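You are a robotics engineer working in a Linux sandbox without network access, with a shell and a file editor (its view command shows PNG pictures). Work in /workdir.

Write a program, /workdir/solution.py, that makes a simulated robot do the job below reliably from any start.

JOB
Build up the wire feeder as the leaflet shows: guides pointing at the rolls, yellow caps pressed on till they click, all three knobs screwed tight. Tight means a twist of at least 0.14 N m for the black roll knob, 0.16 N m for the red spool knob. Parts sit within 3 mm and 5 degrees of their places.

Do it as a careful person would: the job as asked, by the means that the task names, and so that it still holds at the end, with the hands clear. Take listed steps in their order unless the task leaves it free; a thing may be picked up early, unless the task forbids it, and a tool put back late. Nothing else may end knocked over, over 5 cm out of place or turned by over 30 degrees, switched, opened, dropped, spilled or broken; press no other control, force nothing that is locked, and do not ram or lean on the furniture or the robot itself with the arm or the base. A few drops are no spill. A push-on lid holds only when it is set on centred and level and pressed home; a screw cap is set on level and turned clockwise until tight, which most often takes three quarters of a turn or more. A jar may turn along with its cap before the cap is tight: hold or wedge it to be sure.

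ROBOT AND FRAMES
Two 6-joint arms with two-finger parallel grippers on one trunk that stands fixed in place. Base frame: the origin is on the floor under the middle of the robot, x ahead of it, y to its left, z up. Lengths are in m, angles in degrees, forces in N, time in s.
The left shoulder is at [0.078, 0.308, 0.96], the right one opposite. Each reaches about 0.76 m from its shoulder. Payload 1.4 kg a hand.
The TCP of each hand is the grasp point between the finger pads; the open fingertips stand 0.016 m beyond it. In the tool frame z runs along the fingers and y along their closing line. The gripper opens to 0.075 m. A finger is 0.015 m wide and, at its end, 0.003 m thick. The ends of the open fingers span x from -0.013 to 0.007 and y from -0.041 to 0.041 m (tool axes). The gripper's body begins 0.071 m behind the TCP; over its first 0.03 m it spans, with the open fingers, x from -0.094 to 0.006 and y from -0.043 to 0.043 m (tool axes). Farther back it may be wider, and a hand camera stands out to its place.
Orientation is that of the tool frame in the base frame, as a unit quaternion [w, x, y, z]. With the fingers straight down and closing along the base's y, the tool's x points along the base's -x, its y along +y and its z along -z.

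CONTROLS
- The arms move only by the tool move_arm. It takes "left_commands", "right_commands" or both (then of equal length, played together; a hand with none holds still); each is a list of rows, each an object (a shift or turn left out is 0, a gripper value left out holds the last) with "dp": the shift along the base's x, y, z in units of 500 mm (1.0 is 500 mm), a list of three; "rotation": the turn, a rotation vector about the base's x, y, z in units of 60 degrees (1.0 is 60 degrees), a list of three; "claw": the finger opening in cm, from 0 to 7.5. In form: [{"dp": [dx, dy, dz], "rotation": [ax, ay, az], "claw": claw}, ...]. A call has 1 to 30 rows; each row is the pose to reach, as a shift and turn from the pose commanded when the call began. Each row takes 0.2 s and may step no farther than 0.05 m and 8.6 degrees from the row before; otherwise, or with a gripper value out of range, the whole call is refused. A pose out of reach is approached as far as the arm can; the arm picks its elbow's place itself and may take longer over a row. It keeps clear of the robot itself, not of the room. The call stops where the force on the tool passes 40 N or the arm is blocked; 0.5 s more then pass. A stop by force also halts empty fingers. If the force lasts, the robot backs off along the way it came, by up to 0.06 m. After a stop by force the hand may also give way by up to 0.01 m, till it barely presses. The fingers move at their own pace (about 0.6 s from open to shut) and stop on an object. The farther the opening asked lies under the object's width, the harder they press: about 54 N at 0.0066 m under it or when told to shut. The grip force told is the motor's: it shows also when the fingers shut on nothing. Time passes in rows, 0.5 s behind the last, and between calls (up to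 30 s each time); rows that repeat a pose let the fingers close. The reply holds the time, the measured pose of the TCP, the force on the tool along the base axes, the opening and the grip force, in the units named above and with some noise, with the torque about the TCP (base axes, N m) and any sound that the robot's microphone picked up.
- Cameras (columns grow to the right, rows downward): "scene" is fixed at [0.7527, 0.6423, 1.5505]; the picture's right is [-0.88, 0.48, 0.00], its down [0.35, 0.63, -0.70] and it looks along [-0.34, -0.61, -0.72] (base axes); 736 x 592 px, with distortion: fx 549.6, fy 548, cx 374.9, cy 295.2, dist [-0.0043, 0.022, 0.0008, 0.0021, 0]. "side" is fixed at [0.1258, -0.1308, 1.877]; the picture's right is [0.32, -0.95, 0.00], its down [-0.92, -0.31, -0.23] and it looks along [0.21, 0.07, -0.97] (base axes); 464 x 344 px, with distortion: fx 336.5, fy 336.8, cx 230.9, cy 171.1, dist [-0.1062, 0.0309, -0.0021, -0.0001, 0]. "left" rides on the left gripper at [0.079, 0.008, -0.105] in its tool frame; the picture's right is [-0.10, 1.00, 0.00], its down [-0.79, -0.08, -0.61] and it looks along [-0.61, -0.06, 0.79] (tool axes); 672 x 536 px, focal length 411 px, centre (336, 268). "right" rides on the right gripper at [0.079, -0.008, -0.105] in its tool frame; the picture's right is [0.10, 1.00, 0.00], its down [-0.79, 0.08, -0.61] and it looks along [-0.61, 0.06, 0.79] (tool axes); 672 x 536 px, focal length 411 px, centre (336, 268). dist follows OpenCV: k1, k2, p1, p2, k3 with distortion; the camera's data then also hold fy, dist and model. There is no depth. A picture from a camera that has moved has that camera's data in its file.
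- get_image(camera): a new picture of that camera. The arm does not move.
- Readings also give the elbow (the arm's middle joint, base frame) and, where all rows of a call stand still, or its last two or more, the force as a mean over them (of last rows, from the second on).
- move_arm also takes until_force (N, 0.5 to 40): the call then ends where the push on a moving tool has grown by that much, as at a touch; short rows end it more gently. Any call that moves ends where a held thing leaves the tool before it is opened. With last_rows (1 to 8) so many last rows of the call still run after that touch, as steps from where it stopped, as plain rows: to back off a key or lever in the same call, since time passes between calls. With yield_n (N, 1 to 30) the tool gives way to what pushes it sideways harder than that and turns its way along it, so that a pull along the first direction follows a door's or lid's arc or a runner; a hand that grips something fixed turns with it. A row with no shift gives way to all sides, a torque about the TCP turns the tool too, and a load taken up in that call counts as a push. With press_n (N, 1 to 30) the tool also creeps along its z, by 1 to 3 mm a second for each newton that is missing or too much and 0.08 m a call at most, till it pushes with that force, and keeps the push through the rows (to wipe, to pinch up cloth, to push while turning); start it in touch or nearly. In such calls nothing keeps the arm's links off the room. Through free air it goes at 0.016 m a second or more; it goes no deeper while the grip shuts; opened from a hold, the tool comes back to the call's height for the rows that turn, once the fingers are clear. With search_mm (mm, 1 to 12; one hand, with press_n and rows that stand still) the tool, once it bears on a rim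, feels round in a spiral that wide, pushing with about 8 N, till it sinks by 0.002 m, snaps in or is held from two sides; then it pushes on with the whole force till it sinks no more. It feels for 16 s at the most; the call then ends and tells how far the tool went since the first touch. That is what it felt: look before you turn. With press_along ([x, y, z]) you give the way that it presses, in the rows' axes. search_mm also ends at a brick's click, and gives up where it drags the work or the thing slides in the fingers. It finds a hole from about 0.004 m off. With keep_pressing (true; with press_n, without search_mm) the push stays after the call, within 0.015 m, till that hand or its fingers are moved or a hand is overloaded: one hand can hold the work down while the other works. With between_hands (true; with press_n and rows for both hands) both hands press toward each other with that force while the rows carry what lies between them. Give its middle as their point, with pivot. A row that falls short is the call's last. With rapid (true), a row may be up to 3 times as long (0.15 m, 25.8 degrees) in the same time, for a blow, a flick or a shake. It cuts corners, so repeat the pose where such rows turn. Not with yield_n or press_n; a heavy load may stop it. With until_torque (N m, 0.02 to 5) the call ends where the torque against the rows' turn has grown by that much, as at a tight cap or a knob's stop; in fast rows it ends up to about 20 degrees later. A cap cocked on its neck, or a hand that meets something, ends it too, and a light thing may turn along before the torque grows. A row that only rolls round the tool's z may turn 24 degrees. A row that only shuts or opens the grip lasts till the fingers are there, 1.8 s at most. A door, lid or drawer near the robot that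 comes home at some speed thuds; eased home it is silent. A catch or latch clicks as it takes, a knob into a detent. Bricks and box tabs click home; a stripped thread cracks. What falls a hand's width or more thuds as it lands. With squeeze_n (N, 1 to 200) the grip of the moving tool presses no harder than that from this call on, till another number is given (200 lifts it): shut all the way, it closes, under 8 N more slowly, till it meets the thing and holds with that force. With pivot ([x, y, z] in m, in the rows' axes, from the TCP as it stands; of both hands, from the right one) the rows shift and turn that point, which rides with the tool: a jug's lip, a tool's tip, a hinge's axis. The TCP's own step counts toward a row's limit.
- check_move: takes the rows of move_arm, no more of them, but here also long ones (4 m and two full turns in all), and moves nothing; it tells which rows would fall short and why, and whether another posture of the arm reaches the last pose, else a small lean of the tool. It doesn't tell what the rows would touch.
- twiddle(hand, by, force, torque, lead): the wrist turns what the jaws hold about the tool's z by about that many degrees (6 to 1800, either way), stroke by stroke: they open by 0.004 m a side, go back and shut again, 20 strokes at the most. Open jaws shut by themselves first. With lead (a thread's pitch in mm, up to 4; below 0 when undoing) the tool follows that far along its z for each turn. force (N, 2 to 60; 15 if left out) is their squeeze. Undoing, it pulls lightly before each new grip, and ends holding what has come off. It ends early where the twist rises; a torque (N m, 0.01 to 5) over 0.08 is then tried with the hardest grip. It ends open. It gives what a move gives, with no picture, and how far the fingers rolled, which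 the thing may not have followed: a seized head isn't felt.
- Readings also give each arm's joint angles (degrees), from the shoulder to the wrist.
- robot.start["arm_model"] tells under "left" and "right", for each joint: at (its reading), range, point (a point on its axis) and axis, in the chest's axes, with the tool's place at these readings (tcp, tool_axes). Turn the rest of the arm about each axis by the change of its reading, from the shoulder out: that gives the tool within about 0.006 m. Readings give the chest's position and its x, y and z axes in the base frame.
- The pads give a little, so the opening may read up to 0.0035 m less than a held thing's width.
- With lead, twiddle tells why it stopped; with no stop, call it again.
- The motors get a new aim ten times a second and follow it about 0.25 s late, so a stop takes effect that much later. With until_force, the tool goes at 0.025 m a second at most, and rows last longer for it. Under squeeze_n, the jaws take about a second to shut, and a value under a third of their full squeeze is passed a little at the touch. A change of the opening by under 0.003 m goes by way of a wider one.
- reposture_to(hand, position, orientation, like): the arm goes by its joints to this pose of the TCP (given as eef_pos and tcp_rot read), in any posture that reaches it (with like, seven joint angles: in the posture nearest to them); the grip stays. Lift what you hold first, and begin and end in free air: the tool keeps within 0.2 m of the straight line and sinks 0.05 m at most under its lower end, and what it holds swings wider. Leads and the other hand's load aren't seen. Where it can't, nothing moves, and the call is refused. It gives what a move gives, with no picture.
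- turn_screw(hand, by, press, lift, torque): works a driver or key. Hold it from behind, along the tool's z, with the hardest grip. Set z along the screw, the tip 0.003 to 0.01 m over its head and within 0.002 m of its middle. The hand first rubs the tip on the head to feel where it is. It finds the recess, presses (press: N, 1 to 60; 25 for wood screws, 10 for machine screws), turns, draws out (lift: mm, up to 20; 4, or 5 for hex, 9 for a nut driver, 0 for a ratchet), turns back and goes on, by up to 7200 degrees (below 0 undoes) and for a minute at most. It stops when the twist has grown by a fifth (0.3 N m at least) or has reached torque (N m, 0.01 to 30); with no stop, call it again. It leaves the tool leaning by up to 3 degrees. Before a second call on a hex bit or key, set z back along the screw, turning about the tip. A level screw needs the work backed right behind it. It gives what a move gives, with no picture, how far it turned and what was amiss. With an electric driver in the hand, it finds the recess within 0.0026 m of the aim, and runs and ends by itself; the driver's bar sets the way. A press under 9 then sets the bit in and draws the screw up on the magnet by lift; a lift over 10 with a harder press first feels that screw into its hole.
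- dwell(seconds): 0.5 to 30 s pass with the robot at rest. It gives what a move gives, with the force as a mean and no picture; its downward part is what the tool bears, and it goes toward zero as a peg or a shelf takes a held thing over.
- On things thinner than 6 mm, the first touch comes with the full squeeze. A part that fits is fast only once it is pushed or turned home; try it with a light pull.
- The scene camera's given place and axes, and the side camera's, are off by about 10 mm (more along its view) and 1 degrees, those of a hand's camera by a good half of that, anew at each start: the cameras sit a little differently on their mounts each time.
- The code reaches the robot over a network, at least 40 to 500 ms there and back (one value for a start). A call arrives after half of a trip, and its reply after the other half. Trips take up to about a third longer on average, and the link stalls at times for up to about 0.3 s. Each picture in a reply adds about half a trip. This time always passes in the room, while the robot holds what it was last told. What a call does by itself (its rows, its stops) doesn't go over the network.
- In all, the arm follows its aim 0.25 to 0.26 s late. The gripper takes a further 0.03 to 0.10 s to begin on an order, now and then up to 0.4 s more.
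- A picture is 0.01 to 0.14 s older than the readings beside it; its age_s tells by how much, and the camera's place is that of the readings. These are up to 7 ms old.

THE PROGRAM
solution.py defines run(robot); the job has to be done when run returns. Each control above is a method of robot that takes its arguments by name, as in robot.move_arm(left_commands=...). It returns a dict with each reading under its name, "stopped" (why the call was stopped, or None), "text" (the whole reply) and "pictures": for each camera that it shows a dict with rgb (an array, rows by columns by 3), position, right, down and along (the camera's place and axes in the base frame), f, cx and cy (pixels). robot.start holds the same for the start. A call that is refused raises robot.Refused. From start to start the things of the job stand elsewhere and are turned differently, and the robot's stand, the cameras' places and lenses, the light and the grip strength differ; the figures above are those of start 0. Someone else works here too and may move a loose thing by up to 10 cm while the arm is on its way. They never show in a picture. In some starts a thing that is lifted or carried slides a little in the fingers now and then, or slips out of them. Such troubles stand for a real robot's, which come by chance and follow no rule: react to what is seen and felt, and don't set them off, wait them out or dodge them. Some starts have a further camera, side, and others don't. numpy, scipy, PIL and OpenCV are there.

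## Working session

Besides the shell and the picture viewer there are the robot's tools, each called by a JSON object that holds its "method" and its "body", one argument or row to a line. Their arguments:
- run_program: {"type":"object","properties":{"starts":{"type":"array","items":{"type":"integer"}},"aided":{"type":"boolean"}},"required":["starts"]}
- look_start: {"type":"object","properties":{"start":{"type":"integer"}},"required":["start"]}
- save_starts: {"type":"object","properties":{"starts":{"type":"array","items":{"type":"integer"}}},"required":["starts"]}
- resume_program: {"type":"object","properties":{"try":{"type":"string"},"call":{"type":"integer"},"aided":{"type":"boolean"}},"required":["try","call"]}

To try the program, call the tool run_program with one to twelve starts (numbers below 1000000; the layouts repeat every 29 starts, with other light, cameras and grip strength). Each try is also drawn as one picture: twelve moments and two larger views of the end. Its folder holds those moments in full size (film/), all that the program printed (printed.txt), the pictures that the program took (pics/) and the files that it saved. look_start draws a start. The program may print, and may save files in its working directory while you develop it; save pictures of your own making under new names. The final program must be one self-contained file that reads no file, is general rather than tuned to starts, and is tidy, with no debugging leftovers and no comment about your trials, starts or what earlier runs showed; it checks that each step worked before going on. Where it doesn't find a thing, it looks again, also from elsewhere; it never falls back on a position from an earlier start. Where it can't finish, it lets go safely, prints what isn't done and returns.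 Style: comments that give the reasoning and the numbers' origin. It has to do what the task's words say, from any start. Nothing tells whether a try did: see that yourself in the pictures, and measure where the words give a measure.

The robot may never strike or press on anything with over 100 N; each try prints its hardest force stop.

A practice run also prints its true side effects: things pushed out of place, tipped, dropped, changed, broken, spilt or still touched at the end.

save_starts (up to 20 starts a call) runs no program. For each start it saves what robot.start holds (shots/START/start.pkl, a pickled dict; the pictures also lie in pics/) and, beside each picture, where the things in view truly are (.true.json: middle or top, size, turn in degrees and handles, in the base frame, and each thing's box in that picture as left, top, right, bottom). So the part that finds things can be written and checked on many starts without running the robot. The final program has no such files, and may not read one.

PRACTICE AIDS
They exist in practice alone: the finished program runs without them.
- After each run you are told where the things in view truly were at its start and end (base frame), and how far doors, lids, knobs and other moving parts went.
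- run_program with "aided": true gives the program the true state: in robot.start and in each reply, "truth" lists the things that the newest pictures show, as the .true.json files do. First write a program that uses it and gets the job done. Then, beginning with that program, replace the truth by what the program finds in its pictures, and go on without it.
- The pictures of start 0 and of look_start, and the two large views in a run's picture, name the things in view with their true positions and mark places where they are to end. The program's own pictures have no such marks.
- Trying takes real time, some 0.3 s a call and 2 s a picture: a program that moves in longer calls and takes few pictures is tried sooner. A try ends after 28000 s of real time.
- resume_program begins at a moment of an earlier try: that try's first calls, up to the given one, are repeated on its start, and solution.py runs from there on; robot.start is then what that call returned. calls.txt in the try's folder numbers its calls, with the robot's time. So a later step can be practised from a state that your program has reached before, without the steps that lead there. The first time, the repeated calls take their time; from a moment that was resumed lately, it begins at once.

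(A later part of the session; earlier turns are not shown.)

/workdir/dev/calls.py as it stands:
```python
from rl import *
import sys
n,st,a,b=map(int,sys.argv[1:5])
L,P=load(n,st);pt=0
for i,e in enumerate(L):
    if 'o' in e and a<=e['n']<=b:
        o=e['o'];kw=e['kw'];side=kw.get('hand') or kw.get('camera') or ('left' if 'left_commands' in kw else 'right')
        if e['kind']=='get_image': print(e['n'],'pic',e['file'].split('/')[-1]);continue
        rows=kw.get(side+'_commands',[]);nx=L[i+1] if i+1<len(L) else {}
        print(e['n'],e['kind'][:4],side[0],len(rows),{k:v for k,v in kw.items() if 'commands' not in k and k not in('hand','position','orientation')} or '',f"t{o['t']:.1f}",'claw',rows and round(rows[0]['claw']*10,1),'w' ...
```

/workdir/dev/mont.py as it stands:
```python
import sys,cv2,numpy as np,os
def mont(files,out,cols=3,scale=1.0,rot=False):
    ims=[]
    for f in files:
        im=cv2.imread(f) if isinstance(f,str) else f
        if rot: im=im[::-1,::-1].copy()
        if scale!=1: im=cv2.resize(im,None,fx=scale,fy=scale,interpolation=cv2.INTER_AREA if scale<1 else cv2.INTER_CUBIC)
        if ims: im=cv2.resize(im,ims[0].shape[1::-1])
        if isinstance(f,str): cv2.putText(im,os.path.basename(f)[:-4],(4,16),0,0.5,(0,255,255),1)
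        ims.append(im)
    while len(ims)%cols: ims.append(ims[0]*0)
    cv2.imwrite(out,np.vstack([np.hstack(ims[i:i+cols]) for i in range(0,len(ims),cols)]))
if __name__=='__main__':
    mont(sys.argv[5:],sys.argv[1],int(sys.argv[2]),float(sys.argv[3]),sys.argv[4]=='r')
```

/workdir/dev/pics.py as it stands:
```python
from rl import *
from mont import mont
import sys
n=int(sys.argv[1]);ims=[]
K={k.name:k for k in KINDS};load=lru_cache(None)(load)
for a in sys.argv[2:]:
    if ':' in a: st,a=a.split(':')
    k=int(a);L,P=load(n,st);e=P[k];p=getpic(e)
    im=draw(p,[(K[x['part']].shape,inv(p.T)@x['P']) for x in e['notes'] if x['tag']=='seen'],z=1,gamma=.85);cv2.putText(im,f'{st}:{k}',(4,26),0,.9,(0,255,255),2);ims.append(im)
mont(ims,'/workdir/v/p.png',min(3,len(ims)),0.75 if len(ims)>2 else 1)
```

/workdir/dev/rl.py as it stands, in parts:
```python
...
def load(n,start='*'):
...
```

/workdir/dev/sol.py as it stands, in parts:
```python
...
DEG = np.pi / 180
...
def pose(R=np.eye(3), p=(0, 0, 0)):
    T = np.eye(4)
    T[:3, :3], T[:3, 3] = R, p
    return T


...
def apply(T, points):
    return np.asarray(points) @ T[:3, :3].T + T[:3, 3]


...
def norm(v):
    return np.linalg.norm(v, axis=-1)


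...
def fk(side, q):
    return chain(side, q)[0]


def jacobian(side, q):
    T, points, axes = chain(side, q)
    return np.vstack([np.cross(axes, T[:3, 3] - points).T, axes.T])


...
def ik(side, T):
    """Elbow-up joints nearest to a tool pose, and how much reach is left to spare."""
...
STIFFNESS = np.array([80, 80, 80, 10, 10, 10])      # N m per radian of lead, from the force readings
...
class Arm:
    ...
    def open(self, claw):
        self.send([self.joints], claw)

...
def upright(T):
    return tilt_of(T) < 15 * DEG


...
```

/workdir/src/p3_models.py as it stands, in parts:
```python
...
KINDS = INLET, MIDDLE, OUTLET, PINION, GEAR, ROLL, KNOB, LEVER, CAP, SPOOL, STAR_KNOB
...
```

```bash
cd /workdir/dev; grep -B6 thud ../runs/019_start23/out.txt | grep -v settle | cut -c1-170; python - <<'E'
from rl import *
K={k.name:k for k in KINDS}
for st in (2,4,7,10,11,13,15,17,20,22,23,27):
    L,P=load(19,st);T0=[t for t in L[0]['o']['truth'] if 'centre' in t];o=[]
    for k,e in enumerate(P):
        tr=[t for t in e['o'].get('truth') or [] if 'centre' in t]+T0
        for x in e['notes']:
            if x['tag']=='seen':
                m=apply(x['P'],K[x['part']].middle);t=min(tr,key=lambda t:norm(t['centre']-m))
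                if norm(t['centre']-m)>.025 or t['name']!=x['part']: o.append(f"p{k} {x['part'].split()[-2]} {x['part'].split()[-1]} {x['score']:.2f} {(m[:2]*1e3).round()} {'T'*(not upright(x['P']))} {t['name'] if norm(t['centre']-m)<.03 else ''}")
    print(st,len(o),o[:9])
E
```

```text
1559s c748 p86 close 0 0.87 [-0.9 1.6 -0.2 0.4 -0.3 -0.2]
1567s c752 p86 shut 19.80 20.00 [0.9 0.2 -0.8 -0.3 -0.6 -0.1]
1582s c759 p86 !! move_arm  thud 
2 1 ['p90 pivot cap 0.66 [ 434. -377.]  yellow pivot cap']
4 2 ['p6 roll knob 0.67 [ 588. -807.]  ', 'p46 wire spool 0.51 [512. 778.]  ']
7 1 ['p24 roll knob 0.58 [ 247. -734.]  ']
10 9 ['p6 pivot cap 0.52 [668. 208.]  brass pinion', 'p25 roll knob 0.65 [ 78. 497.]  ', 'p25 middle guide 0.67 [170. 544.]  ', 'p25 pivot cap 0.68 [ 48. 648.]  ', 'p26 feed roll 0.56 [642. 115.]  ', 'p39 inlet guide 0.57 [598. 293.]  ', 'p60 pressure arm 0.55 [619. 102.]  red pressure arm', 'p60 feed roll 0.79 [673.  93.]  ', 'p132 roll knob 0.57 [-114.  612.] T ']
11 2 ['p18 inlet guide 0.63 [489. 820.]  ', 'p21 roll knob 0.74 [469. 866.]  ']
13 1 ['p9 feed roll 0.56 [ 436. -432.]  grey drive gear']
15 2 ['p6 pivot cap 0.55 [  89. -123.]  ', 'p12 inlet guide 0.58 [213. 794.]  ']
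17 0 []
20 3 ['p6 pivot cap 0.52 [ 138. -115.]  ', 'p85 pivot cap 0.55 [492. 337.]  ', 'p169 inlet guide 0.51 [ 323. -541.]  ']
22 3 ['p18 inlet guide 0.51 [289.  77.]  ', 'p18 roll knob 0.52 [466. 781.]  ', 'p24 inlet guide 0.57 [ 211. -805.]  ']
23 3 ['p24 inlet guide 0.63 [ 241. -800.]  ', 'p64 pivot cap 0.60 [ 420. -637.]  ', 'p155 inlet guide 0.63 [889. 473.]  ']
27 3 ['p6 pivot cap 0.52 [ 168. -306.]  ', 'p40 feed roll 0.55 [376. 619.]  ', 'p90 inlet guide 0.57 [900. 380.]  ']
```

```bash
cd /workdir/runs; for s in 2 13; do echo == $s; grep -B5 -E "knob: the" 019_start$s/out.txt | cut -c1-150; done; grep -h turning 019_start{2,4,13,20}/out.txt
```

```text
== 2
961s c460 p65 turned z21 y-55 t0 5.83 False 0.13 24.80 [7.5 -3.7 22.2]
968s c463 p65 settle [5.4 1.8 12.6 -1.4 0.3 0.1] False
970s c464 p65 settle [-4.0 -2.1 -6.5 0.8 -0.3 -0.2] False
972s c465 p65 settle [5.3 5.2 5.9 -1.4 0.6 0.7] False
974s c466 p65 settle [-14.5 -12.3 -26.3 3.8 -1.4 -1.5] False
black roll knob: the fingers did not close on the part
--
1000s c481 p67 settle [-0.2 -4.1 0.1 1.5 -0.2 -0.4] True
1003s c482 p67 settle [3.5 1.9 11.5 -0.5 0.2 0.1] False
1006s c483 p67 settle [-5.0 -6.2 -7.2 1.5 -0.5 -0.4] False
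1008s c484 p67 settle [6.6 4.0 11.7 -1.3 0.5 0.4] False
1010s c485 p67 settle [-5.0 -4.2 -7.0 0.9 -0.3 -0.5] False
black roll knob: the fingers do not get round the part
--
2049s c972 p115 settle [-4.6 -38.1 3.2 7.6 -1.2 -3.3] True
2055s c973 p115 settle [-9.1 -9.8 -18.0 3.4 -0.5 -1.3] False
2057s c974 p115 settle [-10.1 -11.0 -18.4 3.3 -1.2 -1.4] False
2060s c975 p115 settle [-9.6 -9.7 -17.6 3.3 -1.1 -1.4] False
2062s c976 p115 settle [-10.4 -12.1 -18.8 3.4 -1.1 -1.4] False
red spool knob: the fingers do not get round the part
== 13
2512s c1340 p107 turned z50 y-49 t0 5.42 True -0.01 32.90 [-2.1 1.8 20.8]
2515s c1343 p107 settle [-8.4 -11.4 -10.8 3.1 -1.1 -1.8] False
2517s c1344 p107 settle [-10.0 -11.5 -10.5 2.7 -1.1 -1.7] False
2519s c1345 p107 settle [-9.6 -7.2 -9.9 2.2 -0.9 -1.5] False
2521s c1346 p107 settle [-7.5 -6.9 -10.6 2.1 -0.9 -1.2] False
red spool knob: the fingers did not close on the part
--
2590s c1383 p109 turned z49 y4 t0 0.91 True 0.11 32.30 [1.1 3.5 20.5]
2594s c1386 p109 settle [-7.6 -8.4 -9.8 2.5 -1.0 -1.3] False
2596s c1387 p109 settle [-9.1 -8.8 -9.6 2.1 -1.0 -1.3] False
2598s c1388 p109 settle [-8.7 -8.5 -9.5 2.1 -1.1 -1.3] False
2600s c1389 p109 settle [-8.7 -8.3 -9.4 2.3 -1.1 -1.4] False
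red spool knob: the fingers did not close on the part
--
2650s c1416 p111 turned z48 y-169 t0 0.51 True -0.07 32.20 [1.6 1.0 20.8]
2654s c1419 p111 settle [-0.7 -1.0 -2.3 0.4 0.2 -0.2] False
2656s c1421 p111 tighten 3.00 2.17 0.28
2662s c1424 p111 !! move_arm stopped in row 9 (left hand): the held thing left the tool; the commanded pose is now the measured one None 
2663s c1425 p111 turned z48 y180 t0 0.72 True 0.06 0.00 [18.7 -6.7 31.4]
red spool knob: the fingers did not close on the part
698s c345 p64 turning left 21 20
987s c474 p66 turning left 22 20
1019s c490 p68 turning left 22 20
1103s c532 p74 turning right 21 25
2021s c962 p114 turning left 23 25
2074s c981 p116 turning left 23 25
656s c339 p61 turning right 21 30
1066s c566 p67 turning right 29 10
2001s c1041 p114 turning left 19 30
2362s c1276 p116 turning left 19 30
740s c354 p60 turning right 29 10
1174s c601 p66 turning right 29 10
2027s c1027 p106 turning left 23 30
2533s c1354 p108 turning left 23 30
2612s c1397 p110 turning left 23 30
2673s c1432 p112 turning left 21 25
685s c359 p66 turning left 19 35
1228s c704 p73 turning right 23 15
1608s c914 p75 turning right 23 15
1635s c928 p77 turning right 23 15
```

```bash
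cd /workdir/dev; python calls.py 19 2 451 468 q | cut -c1-215 | sed 's/{[^}]*}//'; echo; python calls.py 19 2 967 973 q | sed 's/{[^}]*}//'; echo; python calls.py 19 13 1335 1348 q | sed 's/{[^}]*}//'; grep -h "force" ../runs/019_start{2,13}/out.txt | cut -c1-160; grep -E "turned|tighten" ../runs/019_start13/out.txt | tail -32 | cut -c1-100
```

```text
451 move l 8  t939.6 claw 0.0 w 24.8 g 27.9 F [7.3, -4.5, -1.1] tz 0.04 tool [503.8  42.5 816.5] lead [ 0.3 -3.1  0.7 -4.4 -1.6 -2.3] q [-32.  57. -36. -40.   9.  24.] 
452 move l 9  t942.3 claw 0.0 w 24.6 g 28.3 F [-8.3, 5.0, 0.0] tz 0.13 tool [514.2  37.2 827.1] lead [ 0.6  2.1 -2.3  0.1 -2.  -1.4] q [-31.  56. -36. -42.  -8. -25.] 
453 move l 7  t944.7 claw 0.0 w 24.6 g 27.6 F [-9.0, 4.2, 0.5] tz 0.09 tool [521.7  33.7 832. ] lead [ 0.4  3.  -3.1  1.9 -1.3 -1.8] q [-29.  66. -56. -21. -18. -68.] 
454 move l 1  t946.1 claw 39.0 w 38.6 g 0.0 F [5.0, -2.4, -0.9] tz -0.05 tool [514.4  38.8 809.9] lead [-0.1 -1.7 -1.2  0.   0.3  0.8] q [-29.  68. -55. -22. -18. -68.] 
455 move l 22  t951.2 claw 39.0 w 38.6 g 0.0 F [-6.3, 4.6, -0.1] tz -0.03 tool [528.4  27.  832.2] lead [-0.4  1.9 -1.   2.8  0.1  2.7] q [-33.  69. -63. -19.  20.  71.] 
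456 repo l 0  t952.1 claw [] w 38.6 g 0.0 F [-6.1, 5.0, 0.4] tz -0.06 
457 move l 1  t953.5 claw 0.0 w 24.8 g 27.6 F [1.2, -0.2, 1.2] tz -0.02 tool [517.7  31.8 816.1] lead [-0.1 -0.4 -1.6  1.2  0.1 -0.1] q [-33.  70. -62. -18.  20.  73.] 
458 move l 8  t955.8 claw 0.0 w 24.8 g 28.1 F [7.8, -5.3, 0.2] tz 0.07 tool [513.1  36.7 816.6] lead [ 0.3 -3.5  1.1 -2.2 -1.7 -2.5] q [-32.  57. -36. -42.   9.  25.] 
459 move l 9  t958.3 claw 0.0 w 24.8 g 27.9 F [-9.0, 3.7, 0.0] tz 0.1 tool [514.   37.7 815.8] lead [ 0.6  1.2 -3.   1.4 -2.4 -2.4] q [-31.  57. -35. -43.  -7. -24.] 
460 move l 8  t960.6 claw 0.0 w 24.8 g 28.5 F [-6.9, 3.2, 0.0] tz 0.13 tool [529.1  30.2 830.3] lead [ 0.6  2.  -1.5  2.9 -2.1 -2.5] q [-30.  67. -58. -22. -17. -67.] 
461 move l 1  t961.6 claw 39.0 w 38.9 g 0.1 F [6.3, -2.6, -0.2] tz -0.04 tool [524.1  32.7 818.7] lead [-0.1 -1.6  0.9 -1.3  0.6  0.8] q [-30.  68. -59. -21. -18. -68.] 
462 move l 22  t966.7 claw 39.0 w 38.9 g 0.1 F [-3.7, 2.7, -0.8] tz -0.02 tool [531.5  22.4 831.6] lead [-0.3  0.1  2.4  1.8  0.5  2.6] q [-33.  71. -66. -18.  20.  71.] 
463 repo l 0  t967.6 claw [] w 38.9 g 0.1 F [0.4, -0.3, -0.8] tz -0.03 
464 move l 7  t969.7 claw 39.0 w 38.9 g 0.0 F [5.4, -3.4, -0.5] tz 0.08 tool [521.7  28.3 834.7] lead [ 0.2 -1.5  1.  -0.6 -0.7 -0.6] q [-33.  68. -63. -18.  19.  73.] 
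465 move l 6  t971.6 claw 39.0 w 38.9 g 0.0 F [1.5, -0.9, 1.3] tz -0.02 tool [513.6  31.  819.9] lead [-0.2  1.   0.2  0.3 -0.5  0.9] q [-33.  70. -62. -17.  19.  73.] 
466 move l 6  t973.5 claw 39.0 w 38.9 g 0.0 F [2.5, -1.4, 0.7] tz -0.04 tool [530.5  22.4 856.9] lead [ 0.2 -1.1  2.9 -1.7  0.5  0.8] q [-33.  68. -67. -17.  20.  73.] 
467 move l 1  t975.5 claw 0.0 w 0.0 g 38.1 F [-4.7, 2.7, -0.7] tz 0.03 tool [531.2  22.  859.3] lead [-0.   0.6 -0.9  0.5  0.  -0.1] q [-33.  68. -66. -17.  19.  73.] 
468 move l 1  t976.4 claw 0.0 w 0.0 g 38.9 F [3.8, -3.0, 1.4] tz -0.02 tool [526.   25.9 848.6] lead [-0.  -1.3  0.4 -1.2 -0.   0. ] q [-33.  69. -66. -16.  20.  73.] 

967 repo l 0  t2036.5 claw [] w 48.1 g 0.0 F [-4.7, 3.1, -2.7] tz 0.0 
968 move l 9  t2039.0 claw 48.0 w 48.1 g 0.0 F [-15.4, 6.9, -6.1] tz 0.0 tool [595.7 144.8 920. ] lead [-0.3  1.3 -2.9  9.5 -0.6  0.6] q [-20.  61. -65. -15.  25.  82.] 
969 pic 1037_left.png
970 move l 13  t2042.6 claw 48.0 w 48.1 g 0.1 F [-6.6, 3.4, -4.3] tz 0.09 tool [595.1 144.6 962.6] lead [-0.2  2.  -1.7 10.9 -0.3 -0.7] q [-20.  57. -66. -14.  25.  81.] 
971 move l 17  t2046.7 claw 48.0 w 48.1 g 0.1 F [4.0, -0.9, -0.8] tz 0.0 tool [559.5 157.1 962.1] lead [-0.2 -0.5 -2.8  8.1 -0.2 -0.4] q [-20.  52. -59.  -9.  25.  81.] 
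972 move l 9  t2049.2 claw 48.0 w 48.1 g 0.0 F [2.8, -1.0, -1.2] tz 0.06 tool [573.2 151.8 956.5] lead [-0.1  0.2 -1.3  9.4 -0.1 -0.4] q [-20.  55. -62. -11.  25.  81.] 
973 move l 25  t2054.9 claw 48.0 w 47.8 g 0.2 F [-7.1, 3.7, 2.8] tz 0.05 tool [576.5 150.5 875.4] lead [-0.1  3.8 -1.3  2.2 -0.1 -0.2] q [-20.  62. -57. -17.  25.  81.] 

1335 move l 24  t2505.1 claw 48.0 w 48.0 g 0.0 F [-3.3, 2.8, -0.9] tz -0.07 tool [523.6  56.  857.7] lead [-0.6  1.8 -1.3  1.9  0.2  2.2] q [-33.  66. -60. -11.  29.  79.] 
1336 repo l 0  t2505.9 claw [] w 48.0 g 0.0 F [-2.2, 3.8, 0.2] tz -0.05 
1337 move l 5  t2507.6 claw 48.0 w 48.0 g 0.0 F [1.8, -0.5, 1.1] tz 0.01 tool [518.4  54.4 856.9] lead [-0.   0.2 -0.1 -0.   0.1 -0.1] q [-33.  66. -60. -10.  28.  80.] 
1338 move l 1  t2509.3 claw 0.0 w 32.9 g 31.2 F [-1.8, 1.4, 0.3] tz 0.06 tool [517.1  56.7 856.6] lead [-0.1  0.2 -0.6 -0.1 -0.   0.1] q [-33.  66. -60. -10.  28.  80.] 
1339 move l 8  t2510.7 claw 0.0 w 32.9 g 31.2 F [-5.2, 5.5, 0.0] tz -0.08 stopped in row 4 (left hand): the torque grew by the amount asked; the
1340 repo l 0  t2511.5 claw [] w 32.9 g 30.9 F [1.9, -1.5, 0.0] tz -0.01 tool [516.1  56.1 856.8] lead [-0.1  0.1 -0.2 -0.   0.  -0.3] q [-33.  60. -48. -19.  28.  75.] 
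1341 move l 1  t2512.4 claw 48.0 w 47.9 g 0.0 F [-1.9, 1.3, -0.5] tz 0.0 tool [516.5  56.1 856.5] lead [-0.  -0.1  0.1 -0.  -0.   0.1] q [-33.  60. -48. -19.  28.  75.] 
1342 move l 4  t2513.8 claw 48.0 w 47.8 g 0.0 F [-5.6, 3.6, 2.3] tz -0.07 tool [528.2  47.3 869. ] lead [-0.2  3.1 -1.5  3.4  0.3  1.7] q [-33.  65. -60. -12.  29.  80.] 
1343 repo l 0  t2514.6 claw [] w 47.8 g 0.2 F [-5.3, 4.7, 2.1] tz -0.07 
1344 move l 8  t2516.9 claw 48.0 w 47.8 g 0.0 F [-5.8, 3.6, 2.0] tz 0.02 tool [529.4  49.1 869.6] lead [ 0.3  1.4  1.8  1.1 -1.2 -0.9] q [-33.  67. -63. -10.  29.  80.] 
1345 move l 8  t2519.1 claw 48.0 w 47.8 g 0.0 F [6.8, -5.5, 2.8] tz 0.06 tool [526.1  51.8 868.9] lead [ 0.1 -0.6  0.5  2.2 -1.1 -0.9] q [-33.  65. -60. -11.  29.  80.] 
1346 move l 8  t2521.4 claw 48.0 w 47.8 g 0.0 F [-0.6, 1.0, 3.6] tz -0.02 tool [524.5  50.3 868.5] lead [-0.2  2.8 -1.   1.8 -1.1 -0.9] q [-33.  65. -61. -11.  29.  80.] 
1347 move l 1  t2522.2 claw 0.0 w 0.0 g 39.9 F [4.2, -4.7, 3.6] tz -0.01 tool [520.4  55.  867.8] lead [-0.2 -0.4  0.8 -1.8  0.1  0.4] q [-33.  66. -61.  -9.  29.  80.] 
1348 move l 1  t2523.1 claw 0.0 w 0.0 g 40.5 F [-0.2, 0.0, 1.3] tz 0.05 tool [520.4  54.5 868.3] lead [ 0.1 -0.1  0.2 -0.1 -0.1 -0.1] q [-33.  66. -62.  -9.  29.  80.] 
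1540s c754 p87 !! move_arm stopped in row 9 (left hand): the force on the tool passed its limit at 40 N (the readings are from after the  None 
2112s c997 p117 !! move_arm stopped in row 25 (left hand): the force on the tool passed its limit at 40 N (the readings are from after the None 
2309s c1214 p107 !! move_arm stopped in row 5 (left hand): the force on the tool passed its limit at 40 N (the readings are from after the  None 
2380s c1260 p107 !! move_arm stopped in row 5 (left hand): the force on the tool passed its limit at 40 N (the readings are from after the  None 
2336s c1229 p107 turned z53 y-86 t0 3.19 True 0.09 32.90 [-1.4 2.1 19.1]
2343s c1234 p107 tighten 3.00 2.89 0.10
2346s c1237 p107 turned z53 y-95 t0 3.25 True 0.06 32.20 [-0.6 3.1 21.5]
2352s c1242 p107 tighten 3.00 2.86 0.08
2356s c1245 p107 turned z53 y-105 t0 3.31 True 0.08 32.80 [-0.6 3.0 19.4]
2367s c1253 p107 tighten 3.00 2.41 0.08
2377s c1258 p107 turned z53 y101 t0 3.73 False 0.07 32.90 [-0.4 1.9 19.7]
2405s c1269 p107 turned z52 y-53 t0 4.16 False 0.09 32.80 [-0.4 2.2 19.3]
2417s c1275 p107 turned z52 y-66 t0 4.22 True 0.10 32.30 [-1.0 2.3 23.3]
2422s c1280 p107 tighten 3.00 2.33 0.10
2426s c1283 p107 turned z52 y-71 t0 4.28 True 0.02 32.80 [-1.1 2.6 21.9]
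2432s c1288 p107 tighten 3.00 2.12 0.12
2435s c1291 p107 turned z52 y-76 t0 4.34 True 0.04 33.00 [-1.4 2.6 20.7]
2442s c1296 p107 tighten 3.00 2.42 0.06
2452s c1301 p107 turned z51 y130 t0 4.76 False 0.10 32.80 [-0.8 1.4 19.0]
2463s c1307 p107 turned z51 y123 t0 4.82 True 0.08 32.60 [-1.0 2.3 22.2]
2469s c1312 p107 tighten 3.00 2.83 0.09
2473s c1315 p107 turned z51 y115 t0 4.88 True 0.08 32.20 [-1.5 1.8 20.9]
2479s c1320 p107 tighten 3.00 2.68 0.07
2482s c1323 p107 turned z51 y106 t0 4.94 True 0.05 32.80 [-1.8 2.2 21.3]
2489s c1328 p107 tighten 3.00 2.52 0.07
2498s c1333 p107 turned z50 y-47 t0 5.37 False 0.08 33.00 [-0.4 2.8 19.6]
2512s c1340 p107 turned z50 y-49 t0 5.42 True -0.01 32.90 [-2.1 1.8 20.8]
2562s c1369 p109 turned z50 y157 t0 0.43 False 0.08 32.40 [-0.7 1.2 20.5]
2580s c1377 p109 turned z49 y4 t0 0.86 False 0.07 32.20 [-1.3 -1.1 20.6]
2590s c1383 p109 turned z49 y4 t0 0.91 True 0.11 32.30 [1.1 3.5 20.5]
2638s c1410 p111 turned z48 y-149 t0 0.43 False 0.09 32.00 [-0.8 -2.5 22.8]
2650s c1416 p111 turned z48 y-169 t0 0.51 True -0.07 32.20 [1.6 1.0 20.8]
2656s c1421 p111 tighten 3.00 2.17 0.28
2663s c1425 p111 turned z48 y180 t0 0.72 True 0.06 0.00 [18.7 -6.7 31.4]
2692s c1443 p113 turned z48 y180 t0 0.06 True -0.04 32.40 [0.2 1.7 19.7]
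2698s c1448 p113 tighten 3.00 0.07 0.79
```

```bash
cd /workdir/dev; cat > t2.py <<'E'
from rl import *
import sys
n,st,a,b=map(int,sys.argv[1:5]);side=sys.argv[5]
L,P=load(n,st);cmd=None
for i,e in enumerate(L):
    if e.get('tag')=='sent' and e['side']==side: cmd=fk(side,e['cmd'])
    if e['kind']=='reposture_to' and e['kw']['hand']==side:
        w,x,y,z=e['kw']['orientation'];cmd=pose(Rotation.from_quat([x,y,z,w]).as_matrix(),e['kw']['position'])
    if 'o' in e and a<=e['n']<=b:
        o=e['o'];rows=e['kw'].get(side+'_commands',[])
        qs=[ik(side,pose(Rotation.from_rotvec(np.array(r['rotation'])*60*DEG).as_matrix()@cmd[:3,:3],cmd[:3,3]+np.array(r['dp'])*.5))[0]/DEG for r in rows] or [ik(side,cmd)[0]/DEG]
        print(e['n'],e['kind'],o.get('t'),'q',np.array(o[side+'_joint angles'])[[1,3,4]]-(0,90,90) if side+'_joint angles' in o else '',o.get(side+'_torque'),o.get(side+'_wrist_force'))
        if e['kind']!='get_image':
            for j in(1,2,3):print('    ',' '.join(f'{q[j]:.1f}' for q in qs[-14:]))
E
python t2.py 19 2 966 971 left
```

```text
966 move_arm 2035.4 q [ 64.2 -63.2 -14.1] [-0.4, -0.86, 0.1] [-14.3, 6.8, -3.6]
     70.5 71.0 71.4 71.9 72.4 72.8 73.1 73.3 73.4 74.0 75.3 75.8 76.1 76.3
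     -76.0 -76.0 -76.0 -76.0 -76.0 -76.0 -76.0 -76.0 -76.0 -76.0 -76.0 -76.0 -76.0 -76.0
     -24.3 -24.7 -25.1 -25.6 -26.1 -26.4 -26.7 -26.9 -27.0 -29.3 -28.6 -29.0 -29.4 -29.6
967 reposture_to 2036.5 q [ 65.1 -64.9 -14.2] [-0.11, -0.46, 0.0] [-4.7, 3.1, -2.7]
     65.8
     -65.8
     -6.5
968 move_arm 2039.0 q [ 61.  -64.5 -15.1] [-0.12, -0.62, 0.0] [-15.4, 6.9, -6.1]
     65.8 65.8 65.8 62.5 62.4 62.3 62.3 62.3 62.3
     -66.0 -66.7 -67.3 -67.4 -67.4 -67.4 -67.4 -67.4 -67.4
     -13.5 -11.4 -9.2 -7.4 -6.3 -5.8 -5.6 -5.6 -5.6
969 get_image None q  None None
970 move_arm 2042.6 q [ 57.1 -66.  -13.8] [-0.21, -0.66, 0.09] [-6.6, 3.4, -4.3]
     62.5 62.7 62.9 63.1 59.2 59.2 59.1 59.1 59.1 59.1 59.1 59.1 59.1
     -65.6 -66.3 -67.0 -67.4 -67.4 -67.5 -67.6 -67.6 -67.6 -67.7 -67.7 -67.7 -67.7
     -14.4 -12.9 -11.4 -10.0 -8.8 -7.6 -6.4 -5.2 -4.0 -3.4 -3.0 -2.9 -2.9
971 move_arm 2046.7 q [ 52.2 -58.7  -9.3] [-0.16, -0.41, 0.0] [4.0, -0.9, -0.8]
     54.3 54.1 53.9 53.7 53.4 53.2 52.9 52.6 52.3 52.0 51.8 51.7 51.7 51.7
     -64.8 -64.7 -64.5 -64.2 -64.0 -63.7 -63.3 -62.9 -62.5 -62.0 -61.7 -61.5 -61.5 -61.5
     -10.8 -9.8 -8.7 -7.6 -6.6 -5.6 -4.7 -3.8 -2.9 -2.0 -1.5 -1.2 -1.2 -1.2
```

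```bash
cd /workdir/dev; cat > t3.py <<'E'
from rl import *
import sys
n,st,a,b=map(int,sys.argv[1:5])
L,P=load(n,st)
np.set_printoptions(precision=1)
for i,e in enumerate(L):
    if e.get('tag')=='sent' and a<=L[i-1].get('n',-1)<=b:
        o=L[i-1]['o'];s=e['side'];tau=-jacobian(s,e['q']).T@np.r_[o[s+'_wrist_force'],o[s+'_torque']]
        print(L[i-1]['n'],'q',e['q']/DEG,'mine',(e['cmd']-e['q'])/DEG,'felt',tau/STIFFNESS/DEG)
E
python t3.py 19 2 966 974; python t3.py 19 2 451 468; python pics.py 19 2:115
```

```text
966 q [-19.8  64.2 -63.2 -14.1  25.   81.2] mine [-0.3  1.6 -2.6  7.6  0.8  1.1] felt [ -1.   -1.5  -2.1 -17.1  -1.2   1.2]
968 q [-19.8  61.  -64.5 -15.1  24.9  81.7] mine [-0.3  1.3 -2.9  9.5 -0.6  0.6] felt [ -0.9  -2.3  -2.8 -21.3  -1.7   3.2]
970 q [-19.7  57.1 -66.  -13.8  24.9  81.2] mine [-0.2  2.  -1.7 10.9 -0.3 -0.7] felt [-0.6 -1.1 -1.2 -7.8 -1.1  0.1]
971 q [-19.7  52.2 -58.7  -9.3  24.9  81.2] mine [-0.2 -0.5 -2.8  8.1 -0.2 -0.4] felt [-0.1 -0.   0.6  7.7 -0.1 -2. ]
972 q [-19.7  55.1 -62.2 -10.6  24.9  81.2] mine [-0.1  0.2 -1.3  9.4 -0.1 -0.4] felt [ 0.  -0.1  0.4  6.7  0.1 -2.3]
973 q [-19.9  61.8 -56.7 -16.7  24.9  81.2] mine [-0.1  3.8 -1.3  2.2 -0.1 -0.2] felt [ -0.6   0.6  -0.6 -10.7  -1.6   1.8]
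974 q [-20.   62.6 -58.3 -15.8  25.7  81.6] mine [0.  3.  0.3 1.3 0.1 0.8] felt [ -0.6   0.6  -0.8 -12.7  -2.    2.4]
451 q [-32.   57.  -35.9 -39.6   8.8  24.3] mine [ 0.3 -3.1  0.7 -4.4 -1.6 -2.3] felt [-0.   0.3  1.4 10.9 -0.1 -1. ]
452 q [-30.5  56.  -35.7 -41.5  -7.7 -24.6] mine [ 0.6  2.1 -2.3  0.1 -2.  -1.4] felt [ -0.1  -0.8  -1.8 -13.2  -1.5  -1.2]
453 q [-29.4  65.9 -56.3 -21.4 -18.2 -67.7] mine [ 0.4  3.  -3.1  1.9 -1.3 -1.8] felt [  0.3  -0.7  -1.6 -14.5   0.1  -3. ]
454 q [-29.5  67.5 -55.1 -21.6 -18.4 -68.4] mine [-0.1 -1.7 -1.2  0.   0.3  0.8] felt [-0.2  0.2  0.8  7.7 -0.4  1.6]
455 q [-33.2  69.1 -62.6 -19.4  20.   71.3] mine [-0.4  1.9 -1.   2.8  0.1  2.7] felt [ -0.2  -0.6  -1.2 -10.5  -0.4   1.9]
457 q [-33.2  70.1 -61.6 -17.9  19.9  73.3] mine [-0.1 -0.4 -1.6  1.2  0.1 -0.1] felt [-0.2  0.7  0.5  2.8 -0.6 -0.5]
458 q [-32.   57.4 -36.3 -41.8   8.9  24.5] mine [ 0.3 -3.5  1.1 -2.2 -1.7 -2.5] felt [ 0.1  0.9  1.9 12.9  0.2 -1.4]
459 q [-30.6  56.9 -35.  -42.8  -7.3 -23.6] mine [ 0.6  1.2 -3.   1.4 -2.4 -2.4] felt [  0.5  -0.8  -1.8 -12.3   0.1  -1.3]
460 q [-29.5  67.  -58.  -22.5 -17.4 -67. ] mine [ 0.6  2.  -1.5  2.9 -2.1 -2.5] felt [  0.2  -0.6  -1.1 -10.1  -1.   -2. ]
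461 q [-29.6  68.5 -58.8 -21.4 -17.9 -67.7] mine [-0.1 -1.6  0.9 -1.3  0.6  0.8] felt [-0.4  0.5  1.   9.4 -0.7  1.8]
462 q [-33.3  70.9 -66.  -18.4  19.6  71.4] mine [-0.3  0.1  2.4  1.8  0.5  2.6] felt [-0.1 -0.7 -0.8 -6.5  0.1  1.2]
464 q [-33.   68.5 -62.5 -17.7  19.4  72.8] mine [ 0.2 -1.5  1.  -0.6 -0.7 -0.6] felt [-0.   0.3  0.9  8.8 -0.2 -1.9]
465 q [-33.4  70.  -61.7 -16.9  19.2  73.1] mine [-0.2  1.   0.2  0.3 -0.5  0.9] felt [ 0.   0.6  0.5  2.4 -0.3 -0.2]
466 q [-33.   68.1 -66.5 -16.6  19.6  73.2] mine [ 0.2 -1.1  2.9 -1.7  0.5  0.8] felt [-0.   0.4  0.5  3.8  0.1 -0.4]
467 q [-33.1  67.6 -65.7 -16.9  19.5  73.2] mine [-0.   0.6 -0.9  0.5  0.  -0.1] felt [ 0.  -0.6 -0.8 -7.3  0.1  1.1]
468 q [-33.1  68.7 -66.1 -15.9  19.5  73.2] mine [-0.  -1.3  0.4 -1.2 -0.   0. ] felt [ 0.2  0.8  0.9  6.8  0.2 -1. ]
```

View /workdir/v/p.png

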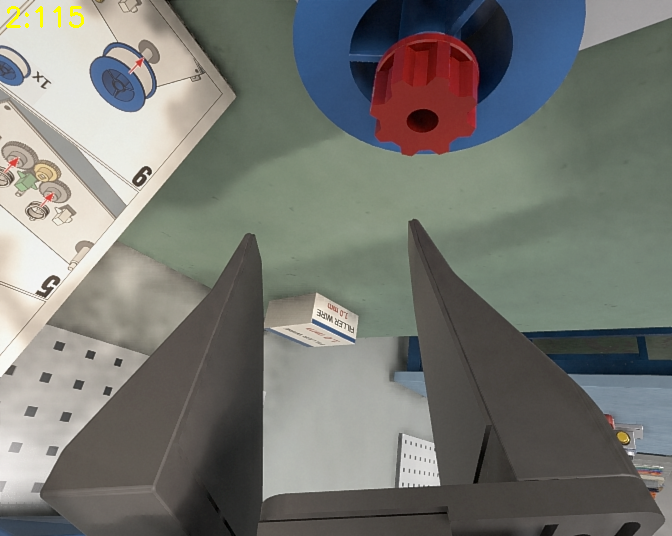

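```bash
cd /workdir/dev; cat > t3.py <<'E'
from rl import *
D=[]
for n in(17,19):
  for d in sorted(glob.glob(f'/workdir/runs/{n:03d}_start*')):
    st=d.split('start')[-1];L,P=load(n,st)
    for i,e in enumerate(L):
        if e.get('tag')=='sent' and 'o' in L[i-1] and (n,st,e['side']) not in[(17,x,'left') for x in('10','22')]:
            o=L[i-1]['o'];s=e['side']
            if o[s+'_gripper_force']<5:
                q=(np.delete(o[s+'_joint angles'],2)-(0,0,90,90,90,0))*((-1,1,1,1,1,1) if s=='left' else (1,1,1,1,-1,-1))
                D.append(np.r_[n,int(st),s=='left',e['q']/DEG,(e['cmd']-e['q'])/DEG,norm(fk(s,q*DEG)[:3,3]-o[s+'_eef_pos'])*1e3,L[i-1]['n']])
D=np.array(D);pickle.dump(D,open('D.pkl','wb'));print(len(D),np.percentile(D[:,15],[50,99,100]))
print('rows q3, cols q4: share of |lead4|>2 / n')
b3=[-80,-66,-62,-58,-54,-48,-40,-20,70];b4=[-90,-50,-35,-25,-20,-15,-10,0]
print(b4)
for lo,hi in zip(b3,b3[1:]):
    print(lo,*[f'{(np.abs(D[m,12])>2).sum():4d}/{m.sum():<4d}' for l,h in zip(b4,b4[1:]) for m in[(D[:,5]>lo)&(D[:,5]<=hi)&(D[:,6]>l)&(D[:,6]<=h)]])
np.set_printoptions(precision=0)
B=D[np.abs(D[:,12])>3.5];print(len(B));print(B[::max(1,len(B)//30)][:,[0,1,16,2,3,4,5,6,7,8,10,11,12]])
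E
python t3.py
```

```text
6246 [0.4  0.88 1.08]
rows q3, cols q4: share of |lead4|>2 / n
[-90, -50, -35, -25, -20, -15, -10, 0]
-80    0/0       1/3       0/2       0/0       2/9       3/18      5/38  
-66    0/3       0/1       1/1       0/3       7/27      5/34      4/97  
-62    1/4       0/2       1/4       4/14      9/38     15/96      9/72  
-58    4/18      1/11     26/75     20/143    19/52     10/138     3/9   
-54    3/52      0/26     31/112    36/161     0/62      0/95      0/34  
-48    0/66      0/84     12/94      0/42      0/177     1/129     0/31  
-40    1/221     0/260     0/248     0/292     0/173     0/36      0/3   
-20    2/685     0/532     0/917     0/63      0/12      0/122     5/462 
47
[[  17.   14.  322.    0.   22.   65.  -56.  -11.   20.   74.    4.    0.   -4.]
 [  17.   14.  323.    0.   22.   66.  -58.   -9.   20.   75.    3.    0.   -5.]
 [  17.   14.  324.    0.   22.   66.  -59.   -9.   20.   74.    3.    3.   -5.]
 [  17.   14.  325.    0.   22.   67.  -59.   -9.   20.   75.    3.    3.   -5.]
 [  17.   14.  454.    0.   20.   65.  -55.   -6.   25.   82.    4.   -0.   -6.]
 [  17.   14.  455.    0.   20.   66.  -57.   -7.   25.   82.    3.   -0.   -6.]
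 [  17.   14.  456.    0.   20.   65.  -55.   -8.   25.   82.    4.   -1.   -5.]
 [  17.   14.  457.    0.   20.   67.  -58.   -6.   25.   82.    3.    1.   -6.]
 [  17.   14.  865.    1.  -16.   71.  -77.   -7.  -30.  -59.   -6.    8.   -4.]
 [  17.    2.  320.    1.  -29.   67.  -64.  -16.  -21.  -76.   -2.   -4.    6.]
 [  17.   20.  357.    0.   23.   65.  -59.   -6.   16.   78.    5.   -8.    4.]
 [  17.   20.  358.    0.   23.   65.  -59.   -6.   16.   78.    5.   -8.    4.]
 [  17.   20.  359.    0.   23.   65.  -59.   -6.   16.   78.    5.   -8.    4.]
 [  17.   20.  361.    0.   23.   67.  -57.  -12.   16.   78.    4.   -5.    4.]
 [  17.   20.  362.    0.   23.   67.  -56.  -12.   16.   78.    4.   -6.    4.]
 [  17.   20.  363.    0.   23.   67.  -55.  -13.   16.   78.    4.   -7.    4.]
 [  17.   20.  570.    1.    0.   76.  -57.  -46.  -22.  -33.   -3.    8.   -5.]
 [  17.   20.  572.    1.    1.   79.  -68.  -43.  -22.  -34.   -4.   10.   -4.]
 [  19.   13. 1317.    1.  -33.   65.  -58.  -12.   29.   79.    3.   -4.    4.]
 [  19.    2.  375.    1.  -33.   69.  -61.  -20.   19.   71.    2.   -2.    4.]
 [  19.    2.  382.    1.  -33.   68.  -58.  -20.   19.   71.    3.   -5.    4.]
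 [  19.    2.  411.    1.  -33.   68.  -59.  -21.   20.   71.    3.   -5.    5.]
 [  19.    2.  434.    1.  -33.   68.  -59.  -20.   19.   71.    3.   -5.    4.]
 [  19.    2.  535.    0.   25.   71.  -72.   -5.   25.   70.   -2.    7.   -4.]
 [  19.    2.  966.    1.  -20.   64.  -63.  -14.   25.   81.    2.   -3.    8.]
 [  19.    2.  968.    1.  -20.   61.  -65.  -15.   25.   82.    1.   -3.   10.]
 [  19.    2.  970.    1.  -20.   57.  -66.  -14.   25.   81.    2.   -2.   11.]
 [  19.    2.  971.    1.  -20.   52.  -59.   -9.   25.   81.   -1.   -3.    8.]
 [  19.    2.  972.    1.  -20.   55.  -62.  -11.   25.   81.    0.   -1.    9.]
 [  19.    2. 1009.    1.  -20.   62.  -55.  -19.   26.   80.    3.   -2.    4.]
 [  19.    2. 1017.    1.  -20.   62.  -56.  -19.   26.   80.    3.   -2.    5.]
 [  19.    2. 1026.    1.  -20.   62.  -56.  -20.   26.   80.    3.   -2.    5.]
 [  19.    2. 1034.    1.  -20.   63.  -58.  -19.   26.   80.    2.   -0.    4.]
 [  19.    2. 1050.    1.  -20.   63.  -55.  -18.   25.   80.    2.   -2.    4.]
 [  19.    2. 1072.    1.  -20.   63.  -55.  -18.   25.   80.    2.   -3.    4.]
 [  19.    2. 1080.    1.  -20.   63.  -55.  -18.   25.   80.    2.   -3.    4.]
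 [  19.    2. 1090.    1.  -20.   63.  -55.  -18.   25.   80.    2.   -3.    4.]
 [  19.    2. 1098.    1.  -20.   63.  -56.  -18.   25.   80.    2.   -1.    4.]
 [  19.    2. 1114.    1.  -20.   63.  -55.  -18.   25.   80.    3.   -2.    4.]
 [  19.    2. 1126.    1.  -20.   65.  -64.  -16.   25.   81.    1.   -3.    8.]
 [  19.   20.  365.    1.  -40.   73.  -74.  -15.   30.   66.   -2.    7.   -4.]
 [  19.   20.  520.    1.  -40.   67.  -54.  -30.   30.   64.    3.   -3.    4.]
 [  19.   20.  542.    1.  -40.   68.  -54.  -30.   30.   64.    2.   -3.    4.]
 [  19.    4.  528.    0.   27.   66.  -53.  -24.   28.   71.    3.   -3.    4.]
 [  19.    4. 1235.    1.  -25.   62.  -52.  -25.   26.   62.    3.   -3.    4.]
 [  19.    7.  970.    0.   37.   64.  -65.   -5.   15.   85.    3.   -4.    4.]
 [  19.    7. 1324.    0.   37.   64.  -68.   -5.   15.   85.   -1.    0.    4.]]
```

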